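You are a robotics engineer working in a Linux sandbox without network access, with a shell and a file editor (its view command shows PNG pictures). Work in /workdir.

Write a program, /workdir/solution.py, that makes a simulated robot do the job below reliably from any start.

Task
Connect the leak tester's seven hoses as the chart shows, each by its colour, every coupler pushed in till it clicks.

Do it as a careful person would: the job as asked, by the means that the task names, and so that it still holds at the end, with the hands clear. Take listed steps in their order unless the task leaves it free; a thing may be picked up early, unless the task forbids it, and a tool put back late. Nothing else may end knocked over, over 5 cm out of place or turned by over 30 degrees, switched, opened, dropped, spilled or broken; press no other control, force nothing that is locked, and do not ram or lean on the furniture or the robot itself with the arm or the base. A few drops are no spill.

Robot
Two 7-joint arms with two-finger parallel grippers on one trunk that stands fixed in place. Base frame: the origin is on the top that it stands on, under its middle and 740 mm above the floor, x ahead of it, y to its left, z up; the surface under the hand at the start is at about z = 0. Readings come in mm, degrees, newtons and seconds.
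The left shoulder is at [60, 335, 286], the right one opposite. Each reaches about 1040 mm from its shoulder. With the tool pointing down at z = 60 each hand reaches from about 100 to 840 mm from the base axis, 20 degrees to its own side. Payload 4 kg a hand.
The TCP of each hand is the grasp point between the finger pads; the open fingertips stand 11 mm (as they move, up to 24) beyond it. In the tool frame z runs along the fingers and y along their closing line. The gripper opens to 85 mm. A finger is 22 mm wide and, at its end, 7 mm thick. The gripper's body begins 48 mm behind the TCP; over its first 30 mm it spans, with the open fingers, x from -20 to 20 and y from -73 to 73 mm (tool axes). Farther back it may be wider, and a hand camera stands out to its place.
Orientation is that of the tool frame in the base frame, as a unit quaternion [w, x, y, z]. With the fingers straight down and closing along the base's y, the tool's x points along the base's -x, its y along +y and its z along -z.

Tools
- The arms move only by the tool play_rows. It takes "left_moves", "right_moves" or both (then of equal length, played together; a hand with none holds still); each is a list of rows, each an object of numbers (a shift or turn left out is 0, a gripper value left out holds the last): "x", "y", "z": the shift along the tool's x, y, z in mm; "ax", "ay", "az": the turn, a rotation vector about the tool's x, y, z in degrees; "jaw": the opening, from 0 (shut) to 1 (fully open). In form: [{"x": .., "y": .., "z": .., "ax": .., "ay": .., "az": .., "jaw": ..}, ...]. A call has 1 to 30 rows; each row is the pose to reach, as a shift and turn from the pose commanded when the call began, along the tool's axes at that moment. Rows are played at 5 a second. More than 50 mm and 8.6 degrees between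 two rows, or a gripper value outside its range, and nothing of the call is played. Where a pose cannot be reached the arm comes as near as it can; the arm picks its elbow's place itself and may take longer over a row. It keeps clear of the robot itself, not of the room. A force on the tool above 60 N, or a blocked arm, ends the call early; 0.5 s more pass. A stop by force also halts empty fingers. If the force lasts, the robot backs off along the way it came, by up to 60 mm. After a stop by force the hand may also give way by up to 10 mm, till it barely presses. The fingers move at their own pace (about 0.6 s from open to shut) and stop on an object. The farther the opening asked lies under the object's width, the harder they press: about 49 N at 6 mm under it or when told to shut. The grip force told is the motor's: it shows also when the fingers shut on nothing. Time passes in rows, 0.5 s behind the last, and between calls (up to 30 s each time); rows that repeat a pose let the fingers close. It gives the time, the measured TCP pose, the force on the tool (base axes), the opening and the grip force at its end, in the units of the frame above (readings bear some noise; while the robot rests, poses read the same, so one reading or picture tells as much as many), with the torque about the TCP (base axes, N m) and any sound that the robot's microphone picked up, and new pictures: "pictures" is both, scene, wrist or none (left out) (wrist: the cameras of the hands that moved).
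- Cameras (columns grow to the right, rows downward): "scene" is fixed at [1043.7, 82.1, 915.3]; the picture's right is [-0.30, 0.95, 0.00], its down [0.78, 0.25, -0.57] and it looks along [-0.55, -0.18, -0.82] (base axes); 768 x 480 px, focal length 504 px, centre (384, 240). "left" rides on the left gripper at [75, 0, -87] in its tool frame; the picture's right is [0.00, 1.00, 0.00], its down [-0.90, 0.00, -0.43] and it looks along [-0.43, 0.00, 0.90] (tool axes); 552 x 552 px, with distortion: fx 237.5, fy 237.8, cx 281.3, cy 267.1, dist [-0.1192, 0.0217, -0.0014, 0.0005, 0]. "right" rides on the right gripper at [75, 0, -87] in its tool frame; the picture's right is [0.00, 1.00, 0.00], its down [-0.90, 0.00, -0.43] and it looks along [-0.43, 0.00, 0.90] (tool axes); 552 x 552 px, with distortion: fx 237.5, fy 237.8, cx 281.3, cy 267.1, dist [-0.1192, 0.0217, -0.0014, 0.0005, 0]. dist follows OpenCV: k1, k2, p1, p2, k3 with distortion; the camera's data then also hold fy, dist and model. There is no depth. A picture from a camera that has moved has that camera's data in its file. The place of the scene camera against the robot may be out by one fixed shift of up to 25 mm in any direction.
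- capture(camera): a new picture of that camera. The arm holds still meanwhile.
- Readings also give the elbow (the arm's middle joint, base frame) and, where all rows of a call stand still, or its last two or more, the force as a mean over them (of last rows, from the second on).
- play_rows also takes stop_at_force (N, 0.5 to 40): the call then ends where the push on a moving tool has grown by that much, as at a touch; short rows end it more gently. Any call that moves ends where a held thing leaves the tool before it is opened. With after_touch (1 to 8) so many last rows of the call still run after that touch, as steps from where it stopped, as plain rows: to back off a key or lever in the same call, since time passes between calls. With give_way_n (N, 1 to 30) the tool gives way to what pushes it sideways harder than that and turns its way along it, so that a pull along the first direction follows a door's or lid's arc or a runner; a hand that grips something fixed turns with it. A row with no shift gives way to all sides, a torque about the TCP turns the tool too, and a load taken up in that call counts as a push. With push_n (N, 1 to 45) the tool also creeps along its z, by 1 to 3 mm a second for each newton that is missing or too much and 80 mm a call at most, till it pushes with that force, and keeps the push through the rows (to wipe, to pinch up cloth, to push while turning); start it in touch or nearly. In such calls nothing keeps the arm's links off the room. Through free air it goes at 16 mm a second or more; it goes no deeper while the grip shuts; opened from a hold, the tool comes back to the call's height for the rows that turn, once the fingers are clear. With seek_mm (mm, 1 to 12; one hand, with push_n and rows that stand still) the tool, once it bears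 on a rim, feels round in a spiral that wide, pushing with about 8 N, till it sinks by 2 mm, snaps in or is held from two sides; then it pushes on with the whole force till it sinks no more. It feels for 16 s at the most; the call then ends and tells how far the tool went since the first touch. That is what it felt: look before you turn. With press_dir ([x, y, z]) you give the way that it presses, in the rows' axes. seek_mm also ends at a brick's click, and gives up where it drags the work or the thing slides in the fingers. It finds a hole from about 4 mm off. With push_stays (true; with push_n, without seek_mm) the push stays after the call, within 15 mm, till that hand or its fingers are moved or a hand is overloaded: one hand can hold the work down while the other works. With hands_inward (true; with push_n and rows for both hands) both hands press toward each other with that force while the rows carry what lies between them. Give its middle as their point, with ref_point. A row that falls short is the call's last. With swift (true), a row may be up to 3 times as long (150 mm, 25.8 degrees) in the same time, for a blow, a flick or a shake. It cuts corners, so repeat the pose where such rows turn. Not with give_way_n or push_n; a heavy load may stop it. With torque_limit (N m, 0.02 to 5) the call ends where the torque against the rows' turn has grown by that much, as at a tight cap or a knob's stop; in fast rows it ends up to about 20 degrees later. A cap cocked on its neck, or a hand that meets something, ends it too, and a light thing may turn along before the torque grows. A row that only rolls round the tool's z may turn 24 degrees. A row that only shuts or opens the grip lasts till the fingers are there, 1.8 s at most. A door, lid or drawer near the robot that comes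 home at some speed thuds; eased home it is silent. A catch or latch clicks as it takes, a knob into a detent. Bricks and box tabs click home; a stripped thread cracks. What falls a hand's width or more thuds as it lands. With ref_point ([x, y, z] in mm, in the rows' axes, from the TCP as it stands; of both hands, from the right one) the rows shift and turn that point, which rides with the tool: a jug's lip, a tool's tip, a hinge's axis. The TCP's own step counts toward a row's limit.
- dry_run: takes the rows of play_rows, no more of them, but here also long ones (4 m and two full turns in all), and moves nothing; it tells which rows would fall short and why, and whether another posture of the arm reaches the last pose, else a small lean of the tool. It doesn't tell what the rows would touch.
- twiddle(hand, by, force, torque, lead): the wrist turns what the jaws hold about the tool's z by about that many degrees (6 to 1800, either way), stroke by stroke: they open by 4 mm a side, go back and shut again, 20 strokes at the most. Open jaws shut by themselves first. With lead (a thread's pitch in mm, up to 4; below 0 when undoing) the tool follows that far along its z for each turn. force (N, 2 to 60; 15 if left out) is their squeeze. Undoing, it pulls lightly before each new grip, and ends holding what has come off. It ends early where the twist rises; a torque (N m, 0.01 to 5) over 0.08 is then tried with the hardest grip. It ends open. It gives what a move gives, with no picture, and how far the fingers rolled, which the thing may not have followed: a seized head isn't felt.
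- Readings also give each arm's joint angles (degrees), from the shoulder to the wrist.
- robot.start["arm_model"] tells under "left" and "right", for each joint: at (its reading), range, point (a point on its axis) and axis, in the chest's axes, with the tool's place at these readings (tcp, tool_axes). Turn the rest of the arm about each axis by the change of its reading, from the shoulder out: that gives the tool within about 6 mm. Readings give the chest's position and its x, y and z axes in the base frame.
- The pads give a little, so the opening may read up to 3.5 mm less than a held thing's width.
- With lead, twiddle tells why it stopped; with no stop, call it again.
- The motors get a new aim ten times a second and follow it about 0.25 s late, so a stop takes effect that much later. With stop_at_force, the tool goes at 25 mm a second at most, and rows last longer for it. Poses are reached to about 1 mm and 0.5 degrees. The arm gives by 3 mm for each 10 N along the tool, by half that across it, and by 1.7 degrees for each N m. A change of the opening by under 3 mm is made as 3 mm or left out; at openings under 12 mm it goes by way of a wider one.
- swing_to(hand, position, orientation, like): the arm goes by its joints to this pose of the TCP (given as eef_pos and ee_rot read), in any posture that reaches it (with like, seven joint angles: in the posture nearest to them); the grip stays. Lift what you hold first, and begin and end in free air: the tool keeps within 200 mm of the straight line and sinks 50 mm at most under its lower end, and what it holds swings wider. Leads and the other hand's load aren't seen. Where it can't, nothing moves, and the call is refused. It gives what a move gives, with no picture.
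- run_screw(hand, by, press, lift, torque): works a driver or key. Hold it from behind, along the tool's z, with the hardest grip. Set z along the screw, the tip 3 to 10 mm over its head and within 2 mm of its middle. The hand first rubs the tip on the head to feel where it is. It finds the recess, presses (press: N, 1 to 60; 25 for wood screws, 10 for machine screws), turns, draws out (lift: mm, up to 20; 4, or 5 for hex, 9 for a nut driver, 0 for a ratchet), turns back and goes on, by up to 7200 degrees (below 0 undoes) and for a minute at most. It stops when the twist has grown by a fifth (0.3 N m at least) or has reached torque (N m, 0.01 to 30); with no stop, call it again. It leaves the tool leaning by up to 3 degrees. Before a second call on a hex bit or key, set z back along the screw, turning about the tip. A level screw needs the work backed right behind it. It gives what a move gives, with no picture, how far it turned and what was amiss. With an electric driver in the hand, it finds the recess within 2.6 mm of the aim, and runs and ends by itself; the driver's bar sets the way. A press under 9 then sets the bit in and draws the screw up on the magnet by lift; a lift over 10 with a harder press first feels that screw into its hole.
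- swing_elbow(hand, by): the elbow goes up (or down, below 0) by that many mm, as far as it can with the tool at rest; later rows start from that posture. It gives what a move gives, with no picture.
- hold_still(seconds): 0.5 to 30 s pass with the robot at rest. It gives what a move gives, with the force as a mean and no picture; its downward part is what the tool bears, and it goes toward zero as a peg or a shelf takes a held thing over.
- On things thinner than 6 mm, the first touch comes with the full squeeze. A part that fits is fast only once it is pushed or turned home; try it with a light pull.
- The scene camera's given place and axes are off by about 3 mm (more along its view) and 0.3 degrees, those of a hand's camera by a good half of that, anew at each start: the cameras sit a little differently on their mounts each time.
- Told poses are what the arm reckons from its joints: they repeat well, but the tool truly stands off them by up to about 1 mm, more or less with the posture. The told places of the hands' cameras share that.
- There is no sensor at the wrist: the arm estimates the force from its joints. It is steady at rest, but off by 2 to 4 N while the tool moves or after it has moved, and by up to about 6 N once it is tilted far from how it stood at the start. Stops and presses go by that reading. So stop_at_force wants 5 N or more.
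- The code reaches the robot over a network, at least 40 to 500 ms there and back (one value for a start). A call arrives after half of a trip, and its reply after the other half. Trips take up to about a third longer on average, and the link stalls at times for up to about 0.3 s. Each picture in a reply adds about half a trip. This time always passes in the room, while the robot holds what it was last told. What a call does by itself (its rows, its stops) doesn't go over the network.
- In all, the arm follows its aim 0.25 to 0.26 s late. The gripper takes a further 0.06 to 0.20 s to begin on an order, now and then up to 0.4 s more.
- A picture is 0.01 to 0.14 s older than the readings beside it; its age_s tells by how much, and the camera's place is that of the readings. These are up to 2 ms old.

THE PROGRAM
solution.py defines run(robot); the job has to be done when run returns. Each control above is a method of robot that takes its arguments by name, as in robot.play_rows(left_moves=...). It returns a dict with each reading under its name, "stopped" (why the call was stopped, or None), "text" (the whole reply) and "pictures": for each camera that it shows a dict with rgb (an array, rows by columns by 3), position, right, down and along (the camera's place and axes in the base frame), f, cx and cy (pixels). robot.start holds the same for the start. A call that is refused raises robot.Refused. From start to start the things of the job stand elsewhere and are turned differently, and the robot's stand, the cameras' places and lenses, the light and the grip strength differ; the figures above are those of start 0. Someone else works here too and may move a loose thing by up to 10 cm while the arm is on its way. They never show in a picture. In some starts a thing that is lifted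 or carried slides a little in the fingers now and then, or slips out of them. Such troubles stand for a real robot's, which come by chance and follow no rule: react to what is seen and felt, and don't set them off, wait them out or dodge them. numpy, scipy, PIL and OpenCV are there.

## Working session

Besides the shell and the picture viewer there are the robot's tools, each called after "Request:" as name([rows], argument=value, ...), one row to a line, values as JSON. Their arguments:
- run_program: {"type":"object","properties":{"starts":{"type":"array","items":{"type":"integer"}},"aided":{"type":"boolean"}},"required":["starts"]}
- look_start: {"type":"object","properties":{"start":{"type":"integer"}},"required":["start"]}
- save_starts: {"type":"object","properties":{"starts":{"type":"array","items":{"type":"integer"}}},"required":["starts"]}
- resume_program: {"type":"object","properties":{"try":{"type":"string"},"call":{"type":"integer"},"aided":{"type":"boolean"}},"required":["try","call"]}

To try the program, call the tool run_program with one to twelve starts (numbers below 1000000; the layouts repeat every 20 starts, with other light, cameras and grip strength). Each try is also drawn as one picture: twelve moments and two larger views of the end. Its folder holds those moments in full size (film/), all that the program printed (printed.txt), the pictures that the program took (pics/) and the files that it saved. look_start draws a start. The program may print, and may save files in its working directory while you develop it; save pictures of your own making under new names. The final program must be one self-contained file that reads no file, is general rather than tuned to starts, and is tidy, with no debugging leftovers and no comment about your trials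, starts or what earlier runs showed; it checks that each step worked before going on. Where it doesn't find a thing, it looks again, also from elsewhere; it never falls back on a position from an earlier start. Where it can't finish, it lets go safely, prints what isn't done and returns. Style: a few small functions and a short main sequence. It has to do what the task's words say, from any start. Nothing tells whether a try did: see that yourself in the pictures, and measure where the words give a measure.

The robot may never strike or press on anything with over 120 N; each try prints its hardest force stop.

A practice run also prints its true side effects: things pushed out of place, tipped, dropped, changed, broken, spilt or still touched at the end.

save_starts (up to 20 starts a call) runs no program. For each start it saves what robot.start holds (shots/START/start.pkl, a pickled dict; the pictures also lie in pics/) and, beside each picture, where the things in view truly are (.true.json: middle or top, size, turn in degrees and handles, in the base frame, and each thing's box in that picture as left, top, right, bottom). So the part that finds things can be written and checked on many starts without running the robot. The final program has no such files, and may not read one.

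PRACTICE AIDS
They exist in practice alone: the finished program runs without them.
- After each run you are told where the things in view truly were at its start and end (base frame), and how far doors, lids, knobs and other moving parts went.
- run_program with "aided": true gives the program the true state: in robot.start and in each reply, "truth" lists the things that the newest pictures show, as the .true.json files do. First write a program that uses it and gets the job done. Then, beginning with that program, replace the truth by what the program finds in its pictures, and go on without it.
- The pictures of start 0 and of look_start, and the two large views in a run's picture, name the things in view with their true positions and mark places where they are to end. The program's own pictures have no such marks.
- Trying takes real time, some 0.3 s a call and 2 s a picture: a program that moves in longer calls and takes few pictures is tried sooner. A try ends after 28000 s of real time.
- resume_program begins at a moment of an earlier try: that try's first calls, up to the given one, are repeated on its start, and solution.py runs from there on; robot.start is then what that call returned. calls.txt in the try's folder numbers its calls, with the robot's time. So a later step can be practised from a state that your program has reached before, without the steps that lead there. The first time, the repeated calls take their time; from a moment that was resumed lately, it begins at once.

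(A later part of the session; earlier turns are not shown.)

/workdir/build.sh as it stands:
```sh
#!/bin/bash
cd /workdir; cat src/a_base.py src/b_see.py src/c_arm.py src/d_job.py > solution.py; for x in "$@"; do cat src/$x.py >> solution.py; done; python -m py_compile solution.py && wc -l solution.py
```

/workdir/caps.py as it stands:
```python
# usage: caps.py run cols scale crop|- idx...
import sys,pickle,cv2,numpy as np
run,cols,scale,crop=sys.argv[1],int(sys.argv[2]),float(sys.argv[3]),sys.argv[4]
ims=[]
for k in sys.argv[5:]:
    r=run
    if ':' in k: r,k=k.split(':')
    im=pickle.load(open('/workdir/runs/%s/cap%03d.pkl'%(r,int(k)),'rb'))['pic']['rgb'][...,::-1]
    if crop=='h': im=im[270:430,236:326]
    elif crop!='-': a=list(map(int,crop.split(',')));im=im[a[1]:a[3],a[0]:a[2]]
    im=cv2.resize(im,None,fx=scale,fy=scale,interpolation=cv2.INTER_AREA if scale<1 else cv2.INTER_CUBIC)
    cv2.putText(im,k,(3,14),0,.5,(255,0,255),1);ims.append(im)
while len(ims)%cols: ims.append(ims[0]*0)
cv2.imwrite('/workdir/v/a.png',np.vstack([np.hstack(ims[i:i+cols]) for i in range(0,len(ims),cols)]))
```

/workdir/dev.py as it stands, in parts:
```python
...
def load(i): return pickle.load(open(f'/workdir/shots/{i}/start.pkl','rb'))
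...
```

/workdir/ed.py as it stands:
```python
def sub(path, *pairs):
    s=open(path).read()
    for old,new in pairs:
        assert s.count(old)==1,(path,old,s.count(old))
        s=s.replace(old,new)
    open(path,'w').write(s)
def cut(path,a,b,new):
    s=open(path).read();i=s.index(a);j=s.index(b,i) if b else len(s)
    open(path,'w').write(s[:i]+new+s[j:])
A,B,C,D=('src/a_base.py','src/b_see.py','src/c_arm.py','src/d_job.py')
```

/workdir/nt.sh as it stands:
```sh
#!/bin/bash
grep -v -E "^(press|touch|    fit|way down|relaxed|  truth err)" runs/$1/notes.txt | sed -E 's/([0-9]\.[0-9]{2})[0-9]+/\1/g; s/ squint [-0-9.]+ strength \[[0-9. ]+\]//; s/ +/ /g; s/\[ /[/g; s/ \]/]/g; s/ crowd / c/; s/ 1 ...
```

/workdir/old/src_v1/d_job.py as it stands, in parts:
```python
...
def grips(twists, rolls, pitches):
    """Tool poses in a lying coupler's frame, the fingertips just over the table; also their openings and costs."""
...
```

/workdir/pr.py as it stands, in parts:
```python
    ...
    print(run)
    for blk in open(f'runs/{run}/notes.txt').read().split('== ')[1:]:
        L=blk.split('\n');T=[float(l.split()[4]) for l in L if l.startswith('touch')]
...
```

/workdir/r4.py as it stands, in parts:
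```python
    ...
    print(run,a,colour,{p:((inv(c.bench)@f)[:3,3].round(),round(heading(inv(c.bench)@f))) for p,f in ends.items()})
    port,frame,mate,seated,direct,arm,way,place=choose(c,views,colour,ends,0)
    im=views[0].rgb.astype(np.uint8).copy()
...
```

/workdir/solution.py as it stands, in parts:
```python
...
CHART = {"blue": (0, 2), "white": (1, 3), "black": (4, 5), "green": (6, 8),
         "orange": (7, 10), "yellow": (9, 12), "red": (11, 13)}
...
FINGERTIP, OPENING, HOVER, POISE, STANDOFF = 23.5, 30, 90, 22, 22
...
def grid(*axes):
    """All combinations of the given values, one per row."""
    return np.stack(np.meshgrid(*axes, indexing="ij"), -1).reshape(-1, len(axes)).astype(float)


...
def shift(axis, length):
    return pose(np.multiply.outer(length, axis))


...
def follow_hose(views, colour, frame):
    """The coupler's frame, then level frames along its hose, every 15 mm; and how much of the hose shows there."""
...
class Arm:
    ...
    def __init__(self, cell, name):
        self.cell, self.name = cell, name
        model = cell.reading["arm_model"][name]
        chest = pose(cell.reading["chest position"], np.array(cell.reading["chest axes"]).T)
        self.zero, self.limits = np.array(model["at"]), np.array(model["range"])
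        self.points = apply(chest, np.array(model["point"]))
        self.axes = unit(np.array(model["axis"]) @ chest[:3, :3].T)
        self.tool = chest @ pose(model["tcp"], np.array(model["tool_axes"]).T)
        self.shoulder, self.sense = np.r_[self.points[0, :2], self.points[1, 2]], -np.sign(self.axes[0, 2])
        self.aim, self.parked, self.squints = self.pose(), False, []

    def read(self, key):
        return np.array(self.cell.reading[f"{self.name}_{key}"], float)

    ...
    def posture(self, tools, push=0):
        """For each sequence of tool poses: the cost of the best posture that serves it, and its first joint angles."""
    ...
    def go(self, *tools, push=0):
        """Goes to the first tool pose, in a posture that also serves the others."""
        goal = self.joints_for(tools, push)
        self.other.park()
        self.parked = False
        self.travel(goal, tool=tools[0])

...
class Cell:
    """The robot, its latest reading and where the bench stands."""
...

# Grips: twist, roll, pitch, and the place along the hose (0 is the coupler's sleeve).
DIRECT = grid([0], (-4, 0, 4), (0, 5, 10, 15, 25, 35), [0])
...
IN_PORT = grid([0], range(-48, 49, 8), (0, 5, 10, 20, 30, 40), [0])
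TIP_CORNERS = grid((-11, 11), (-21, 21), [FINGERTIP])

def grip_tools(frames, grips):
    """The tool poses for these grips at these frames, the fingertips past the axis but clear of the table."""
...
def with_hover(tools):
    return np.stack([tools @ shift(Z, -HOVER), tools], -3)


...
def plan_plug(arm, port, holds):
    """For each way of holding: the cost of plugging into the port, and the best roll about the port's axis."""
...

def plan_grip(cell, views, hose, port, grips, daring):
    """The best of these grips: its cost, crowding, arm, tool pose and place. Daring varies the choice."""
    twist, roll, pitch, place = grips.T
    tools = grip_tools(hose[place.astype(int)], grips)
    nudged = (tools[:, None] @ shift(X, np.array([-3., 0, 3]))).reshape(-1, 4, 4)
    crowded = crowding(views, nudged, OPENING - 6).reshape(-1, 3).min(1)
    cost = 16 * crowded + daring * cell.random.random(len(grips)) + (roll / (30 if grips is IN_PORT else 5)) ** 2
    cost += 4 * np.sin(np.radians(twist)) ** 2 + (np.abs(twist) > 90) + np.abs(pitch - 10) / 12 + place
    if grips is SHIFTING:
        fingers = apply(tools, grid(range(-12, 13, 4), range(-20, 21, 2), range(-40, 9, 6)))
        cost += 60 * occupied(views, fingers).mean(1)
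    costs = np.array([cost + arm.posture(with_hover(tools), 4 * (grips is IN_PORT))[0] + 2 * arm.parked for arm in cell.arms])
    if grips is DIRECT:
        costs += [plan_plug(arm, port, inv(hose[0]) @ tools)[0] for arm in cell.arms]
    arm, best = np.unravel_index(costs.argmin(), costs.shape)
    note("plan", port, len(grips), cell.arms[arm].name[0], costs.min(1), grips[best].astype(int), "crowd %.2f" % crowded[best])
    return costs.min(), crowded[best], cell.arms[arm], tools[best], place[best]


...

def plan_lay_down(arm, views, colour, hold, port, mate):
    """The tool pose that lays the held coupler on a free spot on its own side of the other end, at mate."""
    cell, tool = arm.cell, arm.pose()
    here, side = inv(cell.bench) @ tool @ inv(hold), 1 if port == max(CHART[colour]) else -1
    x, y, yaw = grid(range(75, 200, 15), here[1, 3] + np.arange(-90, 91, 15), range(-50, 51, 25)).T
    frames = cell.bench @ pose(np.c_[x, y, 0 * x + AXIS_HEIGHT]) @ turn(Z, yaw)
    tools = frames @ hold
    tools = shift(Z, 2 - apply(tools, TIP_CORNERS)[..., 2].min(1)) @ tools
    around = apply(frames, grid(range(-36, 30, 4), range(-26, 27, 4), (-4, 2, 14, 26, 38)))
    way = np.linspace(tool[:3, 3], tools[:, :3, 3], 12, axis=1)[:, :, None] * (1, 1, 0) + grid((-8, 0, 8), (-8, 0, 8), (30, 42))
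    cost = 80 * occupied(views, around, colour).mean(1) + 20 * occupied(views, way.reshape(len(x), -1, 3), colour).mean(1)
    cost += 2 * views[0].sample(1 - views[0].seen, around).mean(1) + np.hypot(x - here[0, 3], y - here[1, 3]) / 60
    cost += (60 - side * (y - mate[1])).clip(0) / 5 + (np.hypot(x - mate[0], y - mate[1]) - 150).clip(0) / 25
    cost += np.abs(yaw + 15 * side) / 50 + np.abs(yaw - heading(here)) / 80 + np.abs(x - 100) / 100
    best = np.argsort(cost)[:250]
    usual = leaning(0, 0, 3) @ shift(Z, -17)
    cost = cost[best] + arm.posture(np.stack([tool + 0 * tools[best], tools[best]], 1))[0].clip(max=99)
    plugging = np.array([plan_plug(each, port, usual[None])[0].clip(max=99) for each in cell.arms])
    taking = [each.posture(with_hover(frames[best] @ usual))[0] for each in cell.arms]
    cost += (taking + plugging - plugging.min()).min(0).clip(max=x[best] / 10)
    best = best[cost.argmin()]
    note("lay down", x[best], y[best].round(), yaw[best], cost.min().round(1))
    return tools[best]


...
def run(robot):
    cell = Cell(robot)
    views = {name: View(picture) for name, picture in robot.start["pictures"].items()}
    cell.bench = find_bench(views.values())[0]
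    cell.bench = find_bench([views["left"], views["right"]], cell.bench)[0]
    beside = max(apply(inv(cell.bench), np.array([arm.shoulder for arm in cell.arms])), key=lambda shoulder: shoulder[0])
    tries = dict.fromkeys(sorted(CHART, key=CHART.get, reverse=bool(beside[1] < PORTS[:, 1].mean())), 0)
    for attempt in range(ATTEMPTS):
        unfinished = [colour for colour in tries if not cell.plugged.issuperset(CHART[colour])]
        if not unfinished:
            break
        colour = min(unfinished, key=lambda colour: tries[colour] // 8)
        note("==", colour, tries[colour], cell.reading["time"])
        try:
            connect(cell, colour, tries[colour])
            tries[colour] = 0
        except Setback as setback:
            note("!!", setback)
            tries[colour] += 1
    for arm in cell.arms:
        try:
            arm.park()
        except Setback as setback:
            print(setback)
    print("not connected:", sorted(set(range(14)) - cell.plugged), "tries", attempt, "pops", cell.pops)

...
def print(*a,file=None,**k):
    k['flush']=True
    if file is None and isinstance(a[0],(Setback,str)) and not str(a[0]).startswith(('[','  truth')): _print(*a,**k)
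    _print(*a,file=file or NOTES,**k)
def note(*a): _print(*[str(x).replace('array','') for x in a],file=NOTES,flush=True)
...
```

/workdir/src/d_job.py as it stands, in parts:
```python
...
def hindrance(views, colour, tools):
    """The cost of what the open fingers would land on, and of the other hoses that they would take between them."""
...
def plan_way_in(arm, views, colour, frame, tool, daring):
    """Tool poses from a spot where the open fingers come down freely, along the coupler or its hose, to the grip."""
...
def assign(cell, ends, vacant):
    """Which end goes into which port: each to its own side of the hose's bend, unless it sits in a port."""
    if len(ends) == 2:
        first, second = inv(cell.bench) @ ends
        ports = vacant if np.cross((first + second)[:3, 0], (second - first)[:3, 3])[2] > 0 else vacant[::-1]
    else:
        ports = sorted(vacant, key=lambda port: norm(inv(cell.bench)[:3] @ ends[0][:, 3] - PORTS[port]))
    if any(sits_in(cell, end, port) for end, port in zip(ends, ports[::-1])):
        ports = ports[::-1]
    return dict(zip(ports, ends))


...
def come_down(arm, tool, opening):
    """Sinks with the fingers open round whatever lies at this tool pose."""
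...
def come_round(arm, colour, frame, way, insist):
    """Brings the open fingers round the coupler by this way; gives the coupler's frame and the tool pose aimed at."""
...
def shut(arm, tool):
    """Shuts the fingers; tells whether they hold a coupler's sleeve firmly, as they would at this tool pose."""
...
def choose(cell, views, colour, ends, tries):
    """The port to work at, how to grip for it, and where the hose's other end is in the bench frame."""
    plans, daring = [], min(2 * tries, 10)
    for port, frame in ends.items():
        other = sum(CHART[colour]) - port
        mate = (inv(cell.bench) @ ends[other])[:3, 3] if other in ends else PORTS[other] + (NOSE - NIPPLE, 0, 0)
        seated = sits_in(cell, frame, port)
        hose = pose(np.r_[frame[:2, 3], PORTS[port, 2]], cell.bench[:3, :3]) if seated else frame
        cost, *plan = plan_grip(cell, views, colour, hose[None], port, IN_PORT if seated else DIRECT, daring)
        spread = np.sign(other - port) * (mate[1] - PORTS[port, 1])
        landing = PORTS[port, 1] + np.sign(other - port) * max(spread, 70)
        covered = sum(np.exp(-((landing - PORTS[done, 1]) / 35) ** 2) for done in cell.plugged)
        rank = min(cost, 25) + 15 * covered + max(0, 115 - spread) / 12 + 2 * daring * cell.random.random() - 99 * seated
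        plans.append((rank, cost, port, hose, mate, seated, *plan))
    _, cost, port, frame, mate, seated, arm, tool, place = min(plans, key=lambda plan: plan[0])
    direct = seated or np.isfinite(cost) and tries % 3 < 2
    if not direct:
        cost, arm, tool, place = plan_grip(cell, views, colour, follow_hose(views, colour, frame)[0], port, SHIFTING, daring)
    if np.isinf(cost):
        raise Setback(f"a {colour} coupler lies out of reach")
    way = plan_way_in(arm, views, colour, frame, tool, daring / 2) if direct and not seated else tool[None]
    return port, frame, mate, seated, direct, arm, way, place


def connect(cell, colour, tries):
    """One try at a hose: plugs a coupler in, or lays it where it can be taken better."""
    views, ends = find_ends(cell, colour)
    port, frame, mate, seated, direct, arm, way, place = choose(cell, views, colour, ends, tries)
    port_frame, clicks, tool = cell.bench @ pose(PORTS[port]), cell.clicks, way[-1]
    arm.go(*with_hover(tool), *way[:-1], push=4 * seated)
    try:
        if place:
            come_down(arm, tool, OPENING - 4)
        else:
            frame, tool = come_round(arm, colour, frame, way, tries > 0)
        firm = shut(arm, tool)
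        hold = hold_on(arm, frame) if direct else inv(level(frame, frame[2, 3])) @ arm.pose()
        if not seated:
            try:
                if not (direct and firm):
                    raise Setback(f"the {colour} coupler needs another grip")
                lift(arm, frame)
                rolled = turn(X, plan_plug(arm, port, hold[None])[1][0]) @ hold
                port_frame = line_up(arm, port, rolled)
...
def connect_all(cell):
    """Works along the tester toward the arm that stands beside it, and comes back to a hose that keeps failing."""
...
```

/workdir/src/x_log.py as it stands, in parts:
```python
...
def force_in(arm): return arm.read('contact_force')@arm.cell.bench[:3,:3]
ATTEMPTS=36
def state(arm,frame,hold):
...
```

View /workdir/v/a.png

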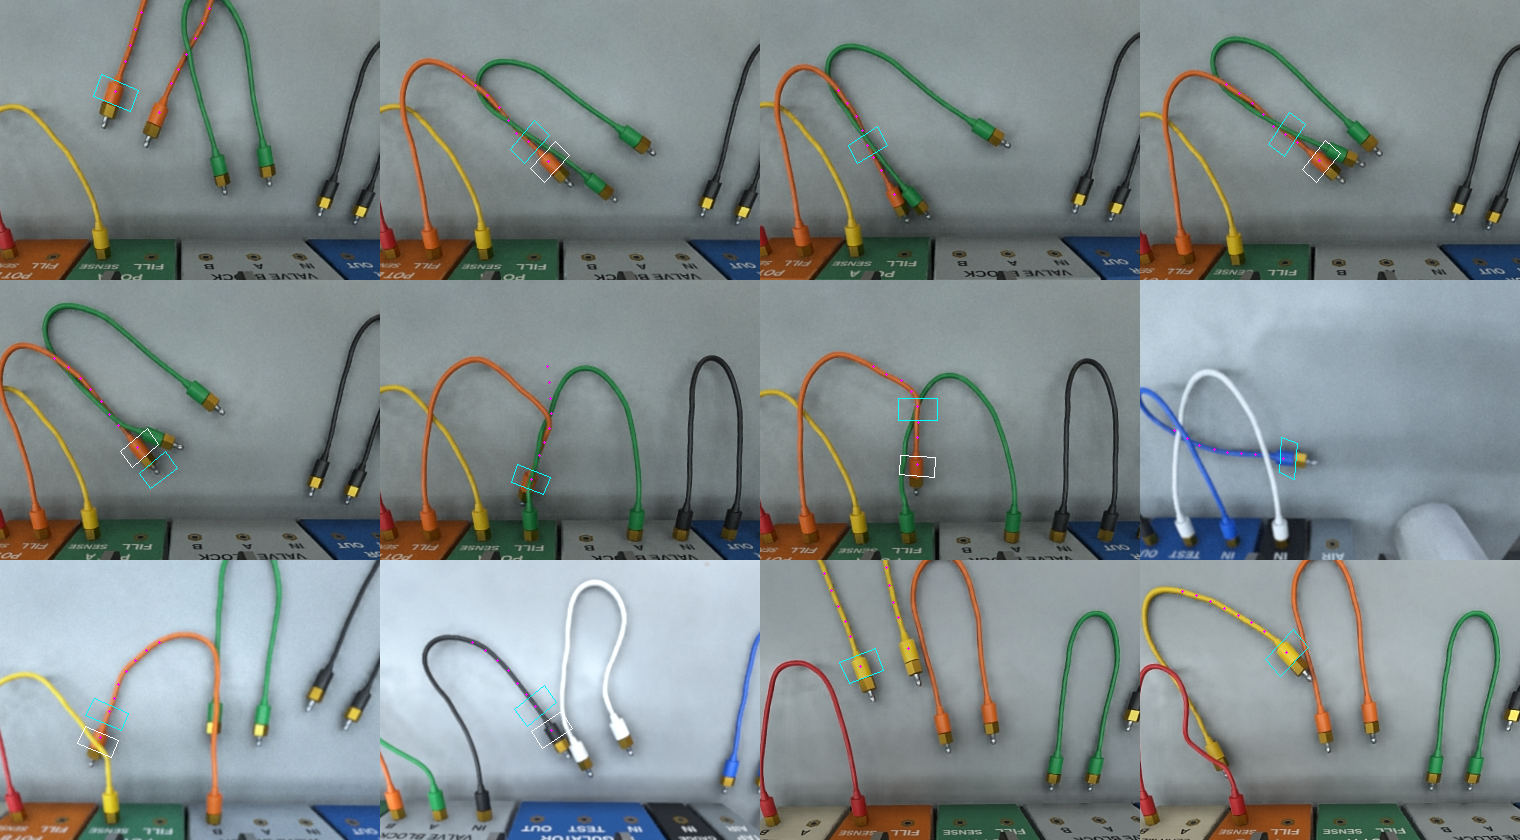

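```bash
cd /workdir && python - <<'E'
from ed import *
cut(D,"# Grips: twist","TIP_CORNERS",'''# Grips: twist, roll, pitch, and the place where the fingers come down. Places 0 and 1 are at the coupler's nose,
# the sleeve follows, and from there on they lie along the hose.
SLEEVE = 2
DIRECT = grid([0], (-4, 0, 4), (0, 5, 10, 15, 25, 35), range(10))
SHIFTING = grid((-25, 0, 25, 155, 180, 205), [0], range(-50, 41, 10), range(SLEEVE, 10))
IN_PORT = grid([0], range(-48, 49, 8), (0, 5, 10, 20, 30, 40), [SLEEVE])
''')
cut(D,"def plan_grip(","def plan_lay_down",'''def plan_grip(cell, views, colour, frame, port, grips, daring):
    """The best of these grips: its cost, its arm and the tool poses from where the fingers come down to where they shut."""
    twist, roll, pitch, place = grips.T
    hose = np.r_[frame @ shift(X, np.array([-32., -16])), follow_hose(views, colour, frame)[0]]
    entry = place.astype(int)
    end = 0 * entry + SLEEVE if grips is DIRECT else entry
    first, last = grip_tools(hose[entry], grips), grip_tools(hose[end], grips)
    cost = hindrance(views, colour, first) + daring * cell.random.random(len(grips)) + 2 * (entry != end) + np.abs(entry - SLEEVE) / 2
    cost += (roll / (30 if grips is IN_PORT else 5)) ** 2 + 4 * np.sin(np.radians(twist)) ** 2 + (np.abs(twist) > 90) + np.abs(pitch - 10) / 12
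    tools = np.concatenate([with_hover(first), with_hover(last)], 1) if grips is DIRECT else with_hover(last)
    costs = np.array([cost + arm.posture(tools, 4 * (grips is IN_PORT))[0] + 2 * arm.parked for arm in cell.arms])
    if grips is DIRECT:
        holds = inv(frame) @ last[entry == SLEEVE]
        costs += [plan_plug(arm, port, holds)[0].repeat(len(hose)) for arm in cell.arms]
    arm, best = np.unravel_index(costs.argmin(), costs.shape)
    note("plan", port, len(grips), cell.arms[arm].name[0], costs.min(1), grips[best].astype(int) - (0, 0, 0, 2), "crowd %.1f" % hindrance(views, colour, first[[best]])[0])
    places = np.linspace(entry[best], end[best], 1 + abs(entry[best] - end[best])).astype(int)
    return costs.min(), cell.arms[arm], grip_tools(hose[places], grips[[best]]), end[best] == SLEEVE


''')
sub(D,('''        cost, *plan = plan_grip(cell, views, colour, hose[None], port,''','''        cost, *plan = plan_grip(cell, views, colour, hose, port,'''),
("seated, arm, tool, place = min(","seated, arm, way, at_sleeve = min("),
("cost, arm, tool, place = plan_grip(cell, views, colour, follow_hose(views, colour, frame)[0], port,","cost, arm, way, at_sleeve = plan_grip(cell, views, colour, frame, port,"),
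('''    way = plan_way_in(arm, views, colour, frame, tool, daring / 2) if direct and not seated else tool[None]
    return port, frame, mate, seated, direct, arm, way, place''','''    return port, frame, mate, seated, direct, arm, way, at_sleeve'''),
("direct, arm, way, place = choose","direct, arm, way, at_sleeve = choose"),
('''        if place:
            come_down(arm, tool, OPENING - 4)
        else:
            frame, tool = come_round(arm, colour, frame, way, tries > 0)
''','''        if at_sleeve:
            frame, tool = come_round(arm, colour, frame, way, tries > 0)
        else:
            come_down(arm, tool, OPENING - 4)
'''),
("arm.go(*with_hover(tool), *way[:-1], push=4 * seated)","arm.go(*with_hover(tool), way[0], tool, push=4 * seated)"),
("tries[colour] // 8","tries[colour] // 14"))
E
sed -i 's/direct,arm,way,place=/direct,arm,way,sl=/' r4.py; time python r4.py 2>&1 | cut -c1-170 | grep -v ^018
cat > src/x_resume.py <<'E'

def run(robot):
    import json
    cfg=json.load(open('/workdir/resume.json'))
    first=pickle.load(open('/workdir/shots/%d/start.pkl'%(cfg['start']%20),'rb'))
    class R:
        Refused=robot.Refused
        def __getattr__(s,n): return getattr(robot,n)
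    r=R();r.start={**first,**{k:v for k,v in robot.start.items() if k!='pictures'}}
    cell=Cell(r);cell.bench=np.array(cfg['bench']);cell.plugged=set(cfg['plugged'])
    cell.random=np.random.default_rng(cfg['seed'])
    for arm in cell.arms: arm.parked=abs(arm.read('joint angles')[1]+5)<2
    global ATTEMPTS,CHART
    ATTEMPTS=cfg['attempts']
    attempt=connect_all(cell)
    print("not connected:", sorted(set(range(14)) - cell.plugged), "tries", attempt, "pops", cell.pops)
E
cat > mkres.py <<'E'
# usage: mkres.py run call attempts [seed]  -> solution.py that resumes there (config inlined)
import sys,re,pickle,glob,os,json,base64,zlib
run,call,att=sys.argv[1],int(sys.argv[2]),int(sys.argv[3]);seed=int(sys.argv[4]) if len(sys.argv)>4 else 0
start=int(run.split('start')[1]);pl=[];last=0
for l in open(f'runs/{run}/notes.txt'):
    m=re.findall(r'^\[(\d+)\]',l)
    if m: last=int(m[0])
    if l.startswith('PLUGGED') and last<call: pl.append(int(l.split()[1]))
bench=pickle.load(open(sorted(glob.glob(f'runs/{run}/cap*.pkl'))[0],'rb'))['bench']
first=pickle.load(open(f'shots/{start if os.path.exists(f"shots/{start}") else start%20}/start.pkl','rb'))
first={k:v for k,v in first.items() if k in('arm_model','chest position','chest axes')}
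cfg=dict(start=start,bench=bench.tolist(),plugged=pl,attempts=att,seed=seed)
os.system('./build.sh x_log x_resume')
s=open('solution.py').read().replace("json.load(open('/workdir/resume.json'))",repr(cfg)).replace("pickle.load(open('/workdir/shots/%d/start.pkl'%(cfg['start']%20),'rb'))",repr(first))
open('solution.py','w').write(s);print(pl)
E
python mkres.py 018_start13 282 5; python -m py_compile solution.py
```

```text
plan 10 180 r [14.  3.] [ 0  0 10  0] crowd 0.0
plan 7 180 r [12.5  2.2] [ 0  0 10  0] crowd 0.0
plan 7 180 r [18.2  8.8] [ 0  4 10  1] crowd 3.7
plan 7 180 l [inf inf] [ 0 -4  0 -2] crowd 9.2
plan 7 480 r [6.8 5.6] [ 0  0 10  3] crowd 3.8
plan 7 180 r [17.6  8.1] [ 0  0 10  2] crowd 3.3
plan 7 180 r [14.3  6.3] [ 0  0 10 -2] crowd 0.0
plan 7 180 r [18.4 10.3] [ 0  4 10  0] crowd 4.5
plan 7 180 r [16.2  6.6] [ 0  0 10  3] crowd 0.7
plan 0 180 r [ inf 22.1] [ 0  4 35  7] crowd 6.3
plan 10 180 r [14.2  7.1] [ 0  0 15  1] crowd 0.0
plan 4 180 r [13.7  4.7] [ 0  0 10  1] crowd 0.0
plan 12 180 l [inf inf] [ 0 -4  0 -2] crowd 0.0
plan 9 180 r [ inf 12.9] [0 4 0 3] crowd 1.5
plan 12 480 r [2.6 2.3] [180   0  10   0] crowd 0.0
plan 9 180 r [ inf 14.3] [0 4 0 0] crowd 6.7
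976 solution.py
[11, 13, 12, 9, 10]
real	1m8.172s
user	1m9.379s
sys	0m0.874s
```

Request:
resume_program(try="018_start13", call=282)

```text
start 13: the program ran to its end; ended at 910 s after 153 calls; force stops 0; side effects: none; picture: runs/019_start13/film.png
truly, at the start (base frame, mm): blue hose middle [308.0, -356.0, 3.0]; blue coupler middle [214.0, -315.0, 8.0], turned 51.0 degrees; blue coupler middle [247.0, -274.0, 8.0], turned 51.0 degrees; white hose middle [428.0, -310.0, 4.0]; white coupler middle [337.0, -262.0, 8.0], turned 48.0 degrees; white coupler middle [372.0, -224.0, 8.0], turned 48.0 degrees; black hose middle [416.0, -216.0, 3.0]; black coupler middle [335.0, -151.0, 8.0], turned 34.0 degrees; black coupler middle [378.0, -122.0, 8.0], turned 34.0 degrees; green hose middle [559.0, -117.0, 5.0]; green coupler middle [458.0, -90.0, 8.0], turned 62.0 degrees; green coupler middle [486.0, -48.0, 8.0], turned 62.0 degrees; orange hose middle [627.0, -118.0, 5.0]; orange coupler middle [570.0, -34.0, 8.0], turned 21.0 degrees; orange coupler middle [615.0, -17.0, 8.0], turned 22.0 degrees; yellow hose middle [680.0, 7.0, 4.0]
truly, at the end (base frame, mm): blue hose middle [308.0, -356.0, 3.0]; blue coupler middle [214.0, -315.0, 8.0], turned 51.0 degrees; blue coupler middle [247.0, -274.0, 8.0], turned 51.0 degrees; white hose middle [428.0, -310.0, 4.0]; white coupler middle [337.0, -262.0, 8.0], turned 48.0 degrees; white coupler middle [372.0, -224.0, 8.0], turned 48.0 degrees; black hose middle [416.0, -216.0, 3.0]; black coupler middle [335.0, -151.0, 8.0], turned 34.0 degrees; black coupler middle [378.0, -122.0, 8.0], turned 34.0 degrees; green hose middle [520.0, -44.0, 32.0]; green coupler middle [413.0,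 -25.0, 50.0], turned -132.0 degrees; green coupler middle [453.0, -6.0, 10.0], turned -133.0 degrees; orange hose middle [571.0, 7.0, 35.0]; orange coupler middle [450.0, 12.0, 50.0], turned 48.0 degrees; orange coupler middle [567.0, 130.0, 50.0], turned 43.0 degrees; yellow hose middle [651.0, 86.0, 35.0]
not connected: [0, 1, 2, 3, 4, 5, 8] tries 4 pops 0
```

```bash
cd /workdir; sed -i 's/s\/ 18 (\[lr\])/s\/ 180 ([lr])/' nt.sh; ./nt.sh 019_start13 v | cut -c1-420; python caps.py 019_start13 5 0.7 60,60,500,440 $(ls runs/019_start13/cap*.pkl | sed 's/.*cap0*//; s/.pkl//' | awk '{a[NR]=$1} END{for(i=1;i<=NR;i++) if(!(a[i]-a[i-1]==2 && (a[i+1]-a[i]==2 || a[i-1]-a[i-2]==2) && !(a[i-2]-a[i-3]==2))) printf "%s ",a[i]}')
```

```text
== orange 0|[2,6] [95 447 8]y37|p 7 r [16.4 6.4] [0 4 10 -2] c0|[8] hover [-0.7 2.2] 1 0.79|slid [0.1 -0.2 -0.1] [-1.8 -1.6 -0.2]|[14] hover [-1.3 -0.2] 1 0.69|shut [0.2 0.7 -0.3] 15.6|[25] port [5.1 0.2] 1.25|PLUGGED 7
== green 0|[42,46] [159 387 8]y59 [177 387 8]y112|p 8 r [16.6 5.5] [0 4 10 -2] c0.1|p 6 r [18.5 4.9] [0 0 10 -1] c0.6|[48] hover [4.7 3.7] -2 0.62|slid [0.2 -0.9 -0.2] [-0.2 -1.1 0.2]|[53] hover [0. 1.] 4 0.69|shut [-0.4 0.4 -0.1] 15.6|[65] port [5.6 0.4] 1.18|PLUGGED 6
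== green 0|[82,86] [40 344 17]y6t18|p 8 l [inf inf] [0 -4 0 -2] c14.2|p 8 Sr [4. 2.1] [0 0 10 3] c0|shut [0.5 -0.2 0.] 4.3|lay down 120 434 0 4.5|!! regrip
== green 1|[100,104]|[106,110]|[112,116] [39 343 8]y37|p 8 l [inf inf] [0 -4 0 -2] c17|p 8 Sr [7.4 5.3] [0 0 10 7] c0.9|shut [0.3 0.3 -0.4] 3.6|lay down 150 388 25 4.4|caught [-4.3 -6.4 -1.1] [-17.6 -10.9 -2.8]|caught [-6.3 -5.8 -3.5] [-27.3 7. -7.5]|!! regrip
== green 2|[137,141] [47 370 8]y14|p 8 r [inf 17.2] [0 -4 35 0] c7.6|p 8 Sr [13.1 9.5] [0 0 20 4] c6.3|shut [0.2 0.5 -0.1] 5.5|lay down 105 445 0 3.8|!! regrip|not connected: [0, 1, 2, 3, 4, 5, 8] tries 4 pops 0|
```

View /workdir/v/a.png

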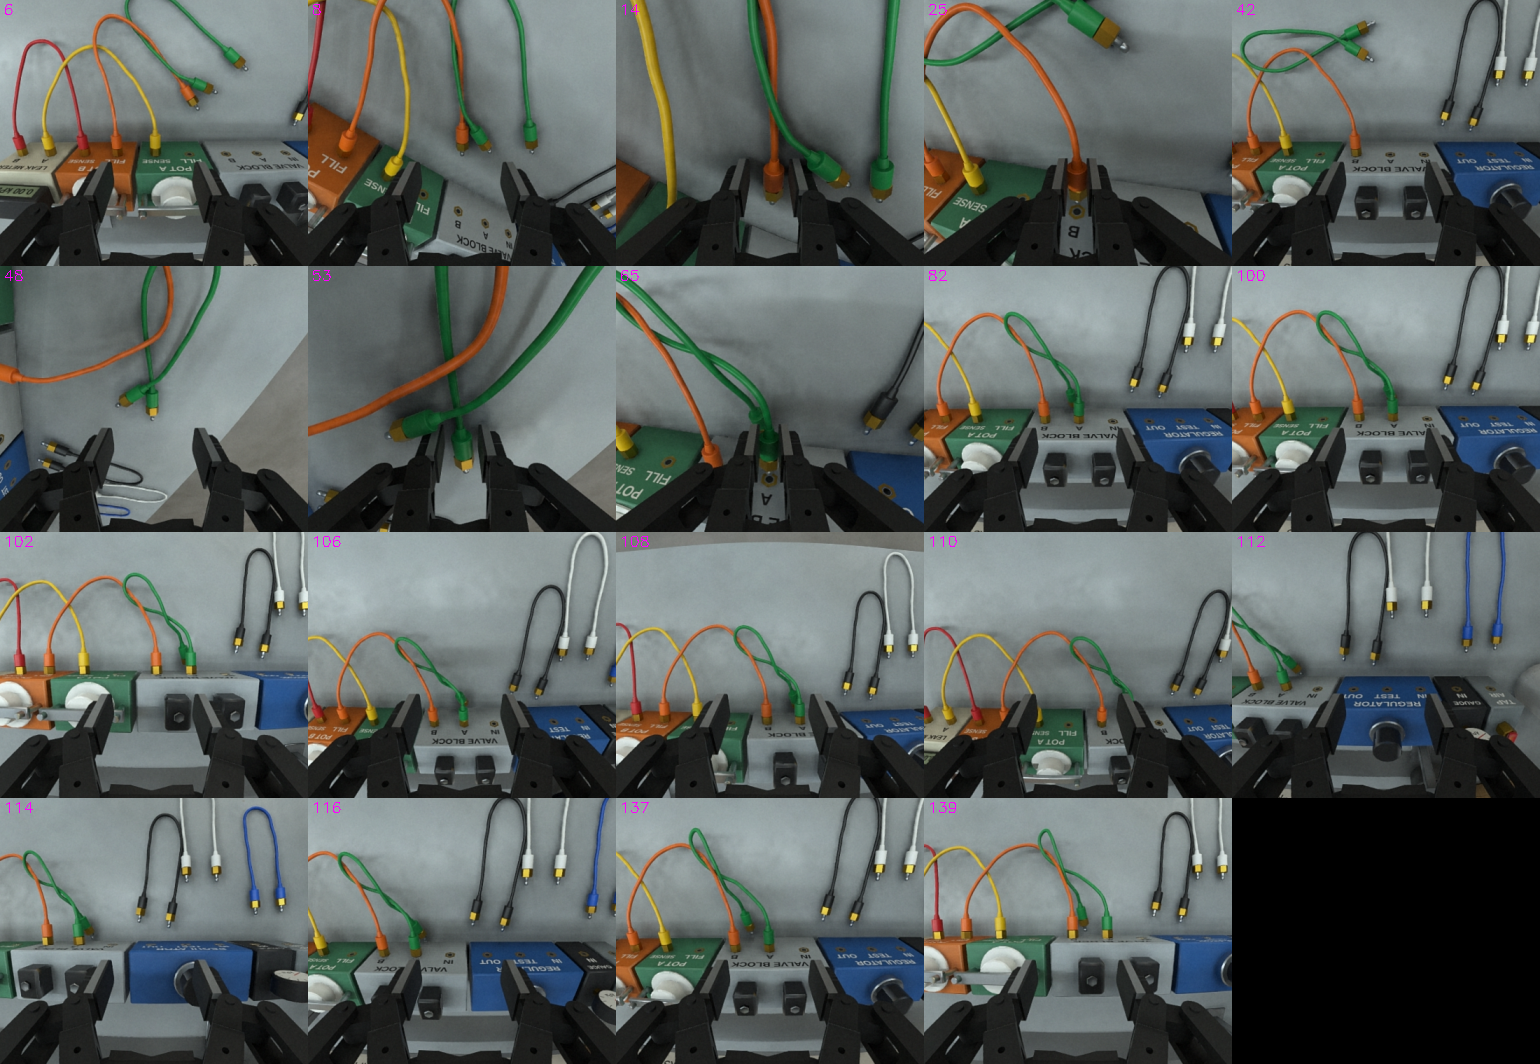

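```bash
cd /workdir && python - <<'E'
from ed import *
sub(D,("first, second = inv(cell.bench) @ ends\n","first, second = inv(cell.bench) @ ends @ shift(X, 30)\n"))
sub('src/x_log.py',("ATTEMPTS=36","ATTEMPTS=40"))
E
./build.sh x_log
```

```text
960 solution.py
```

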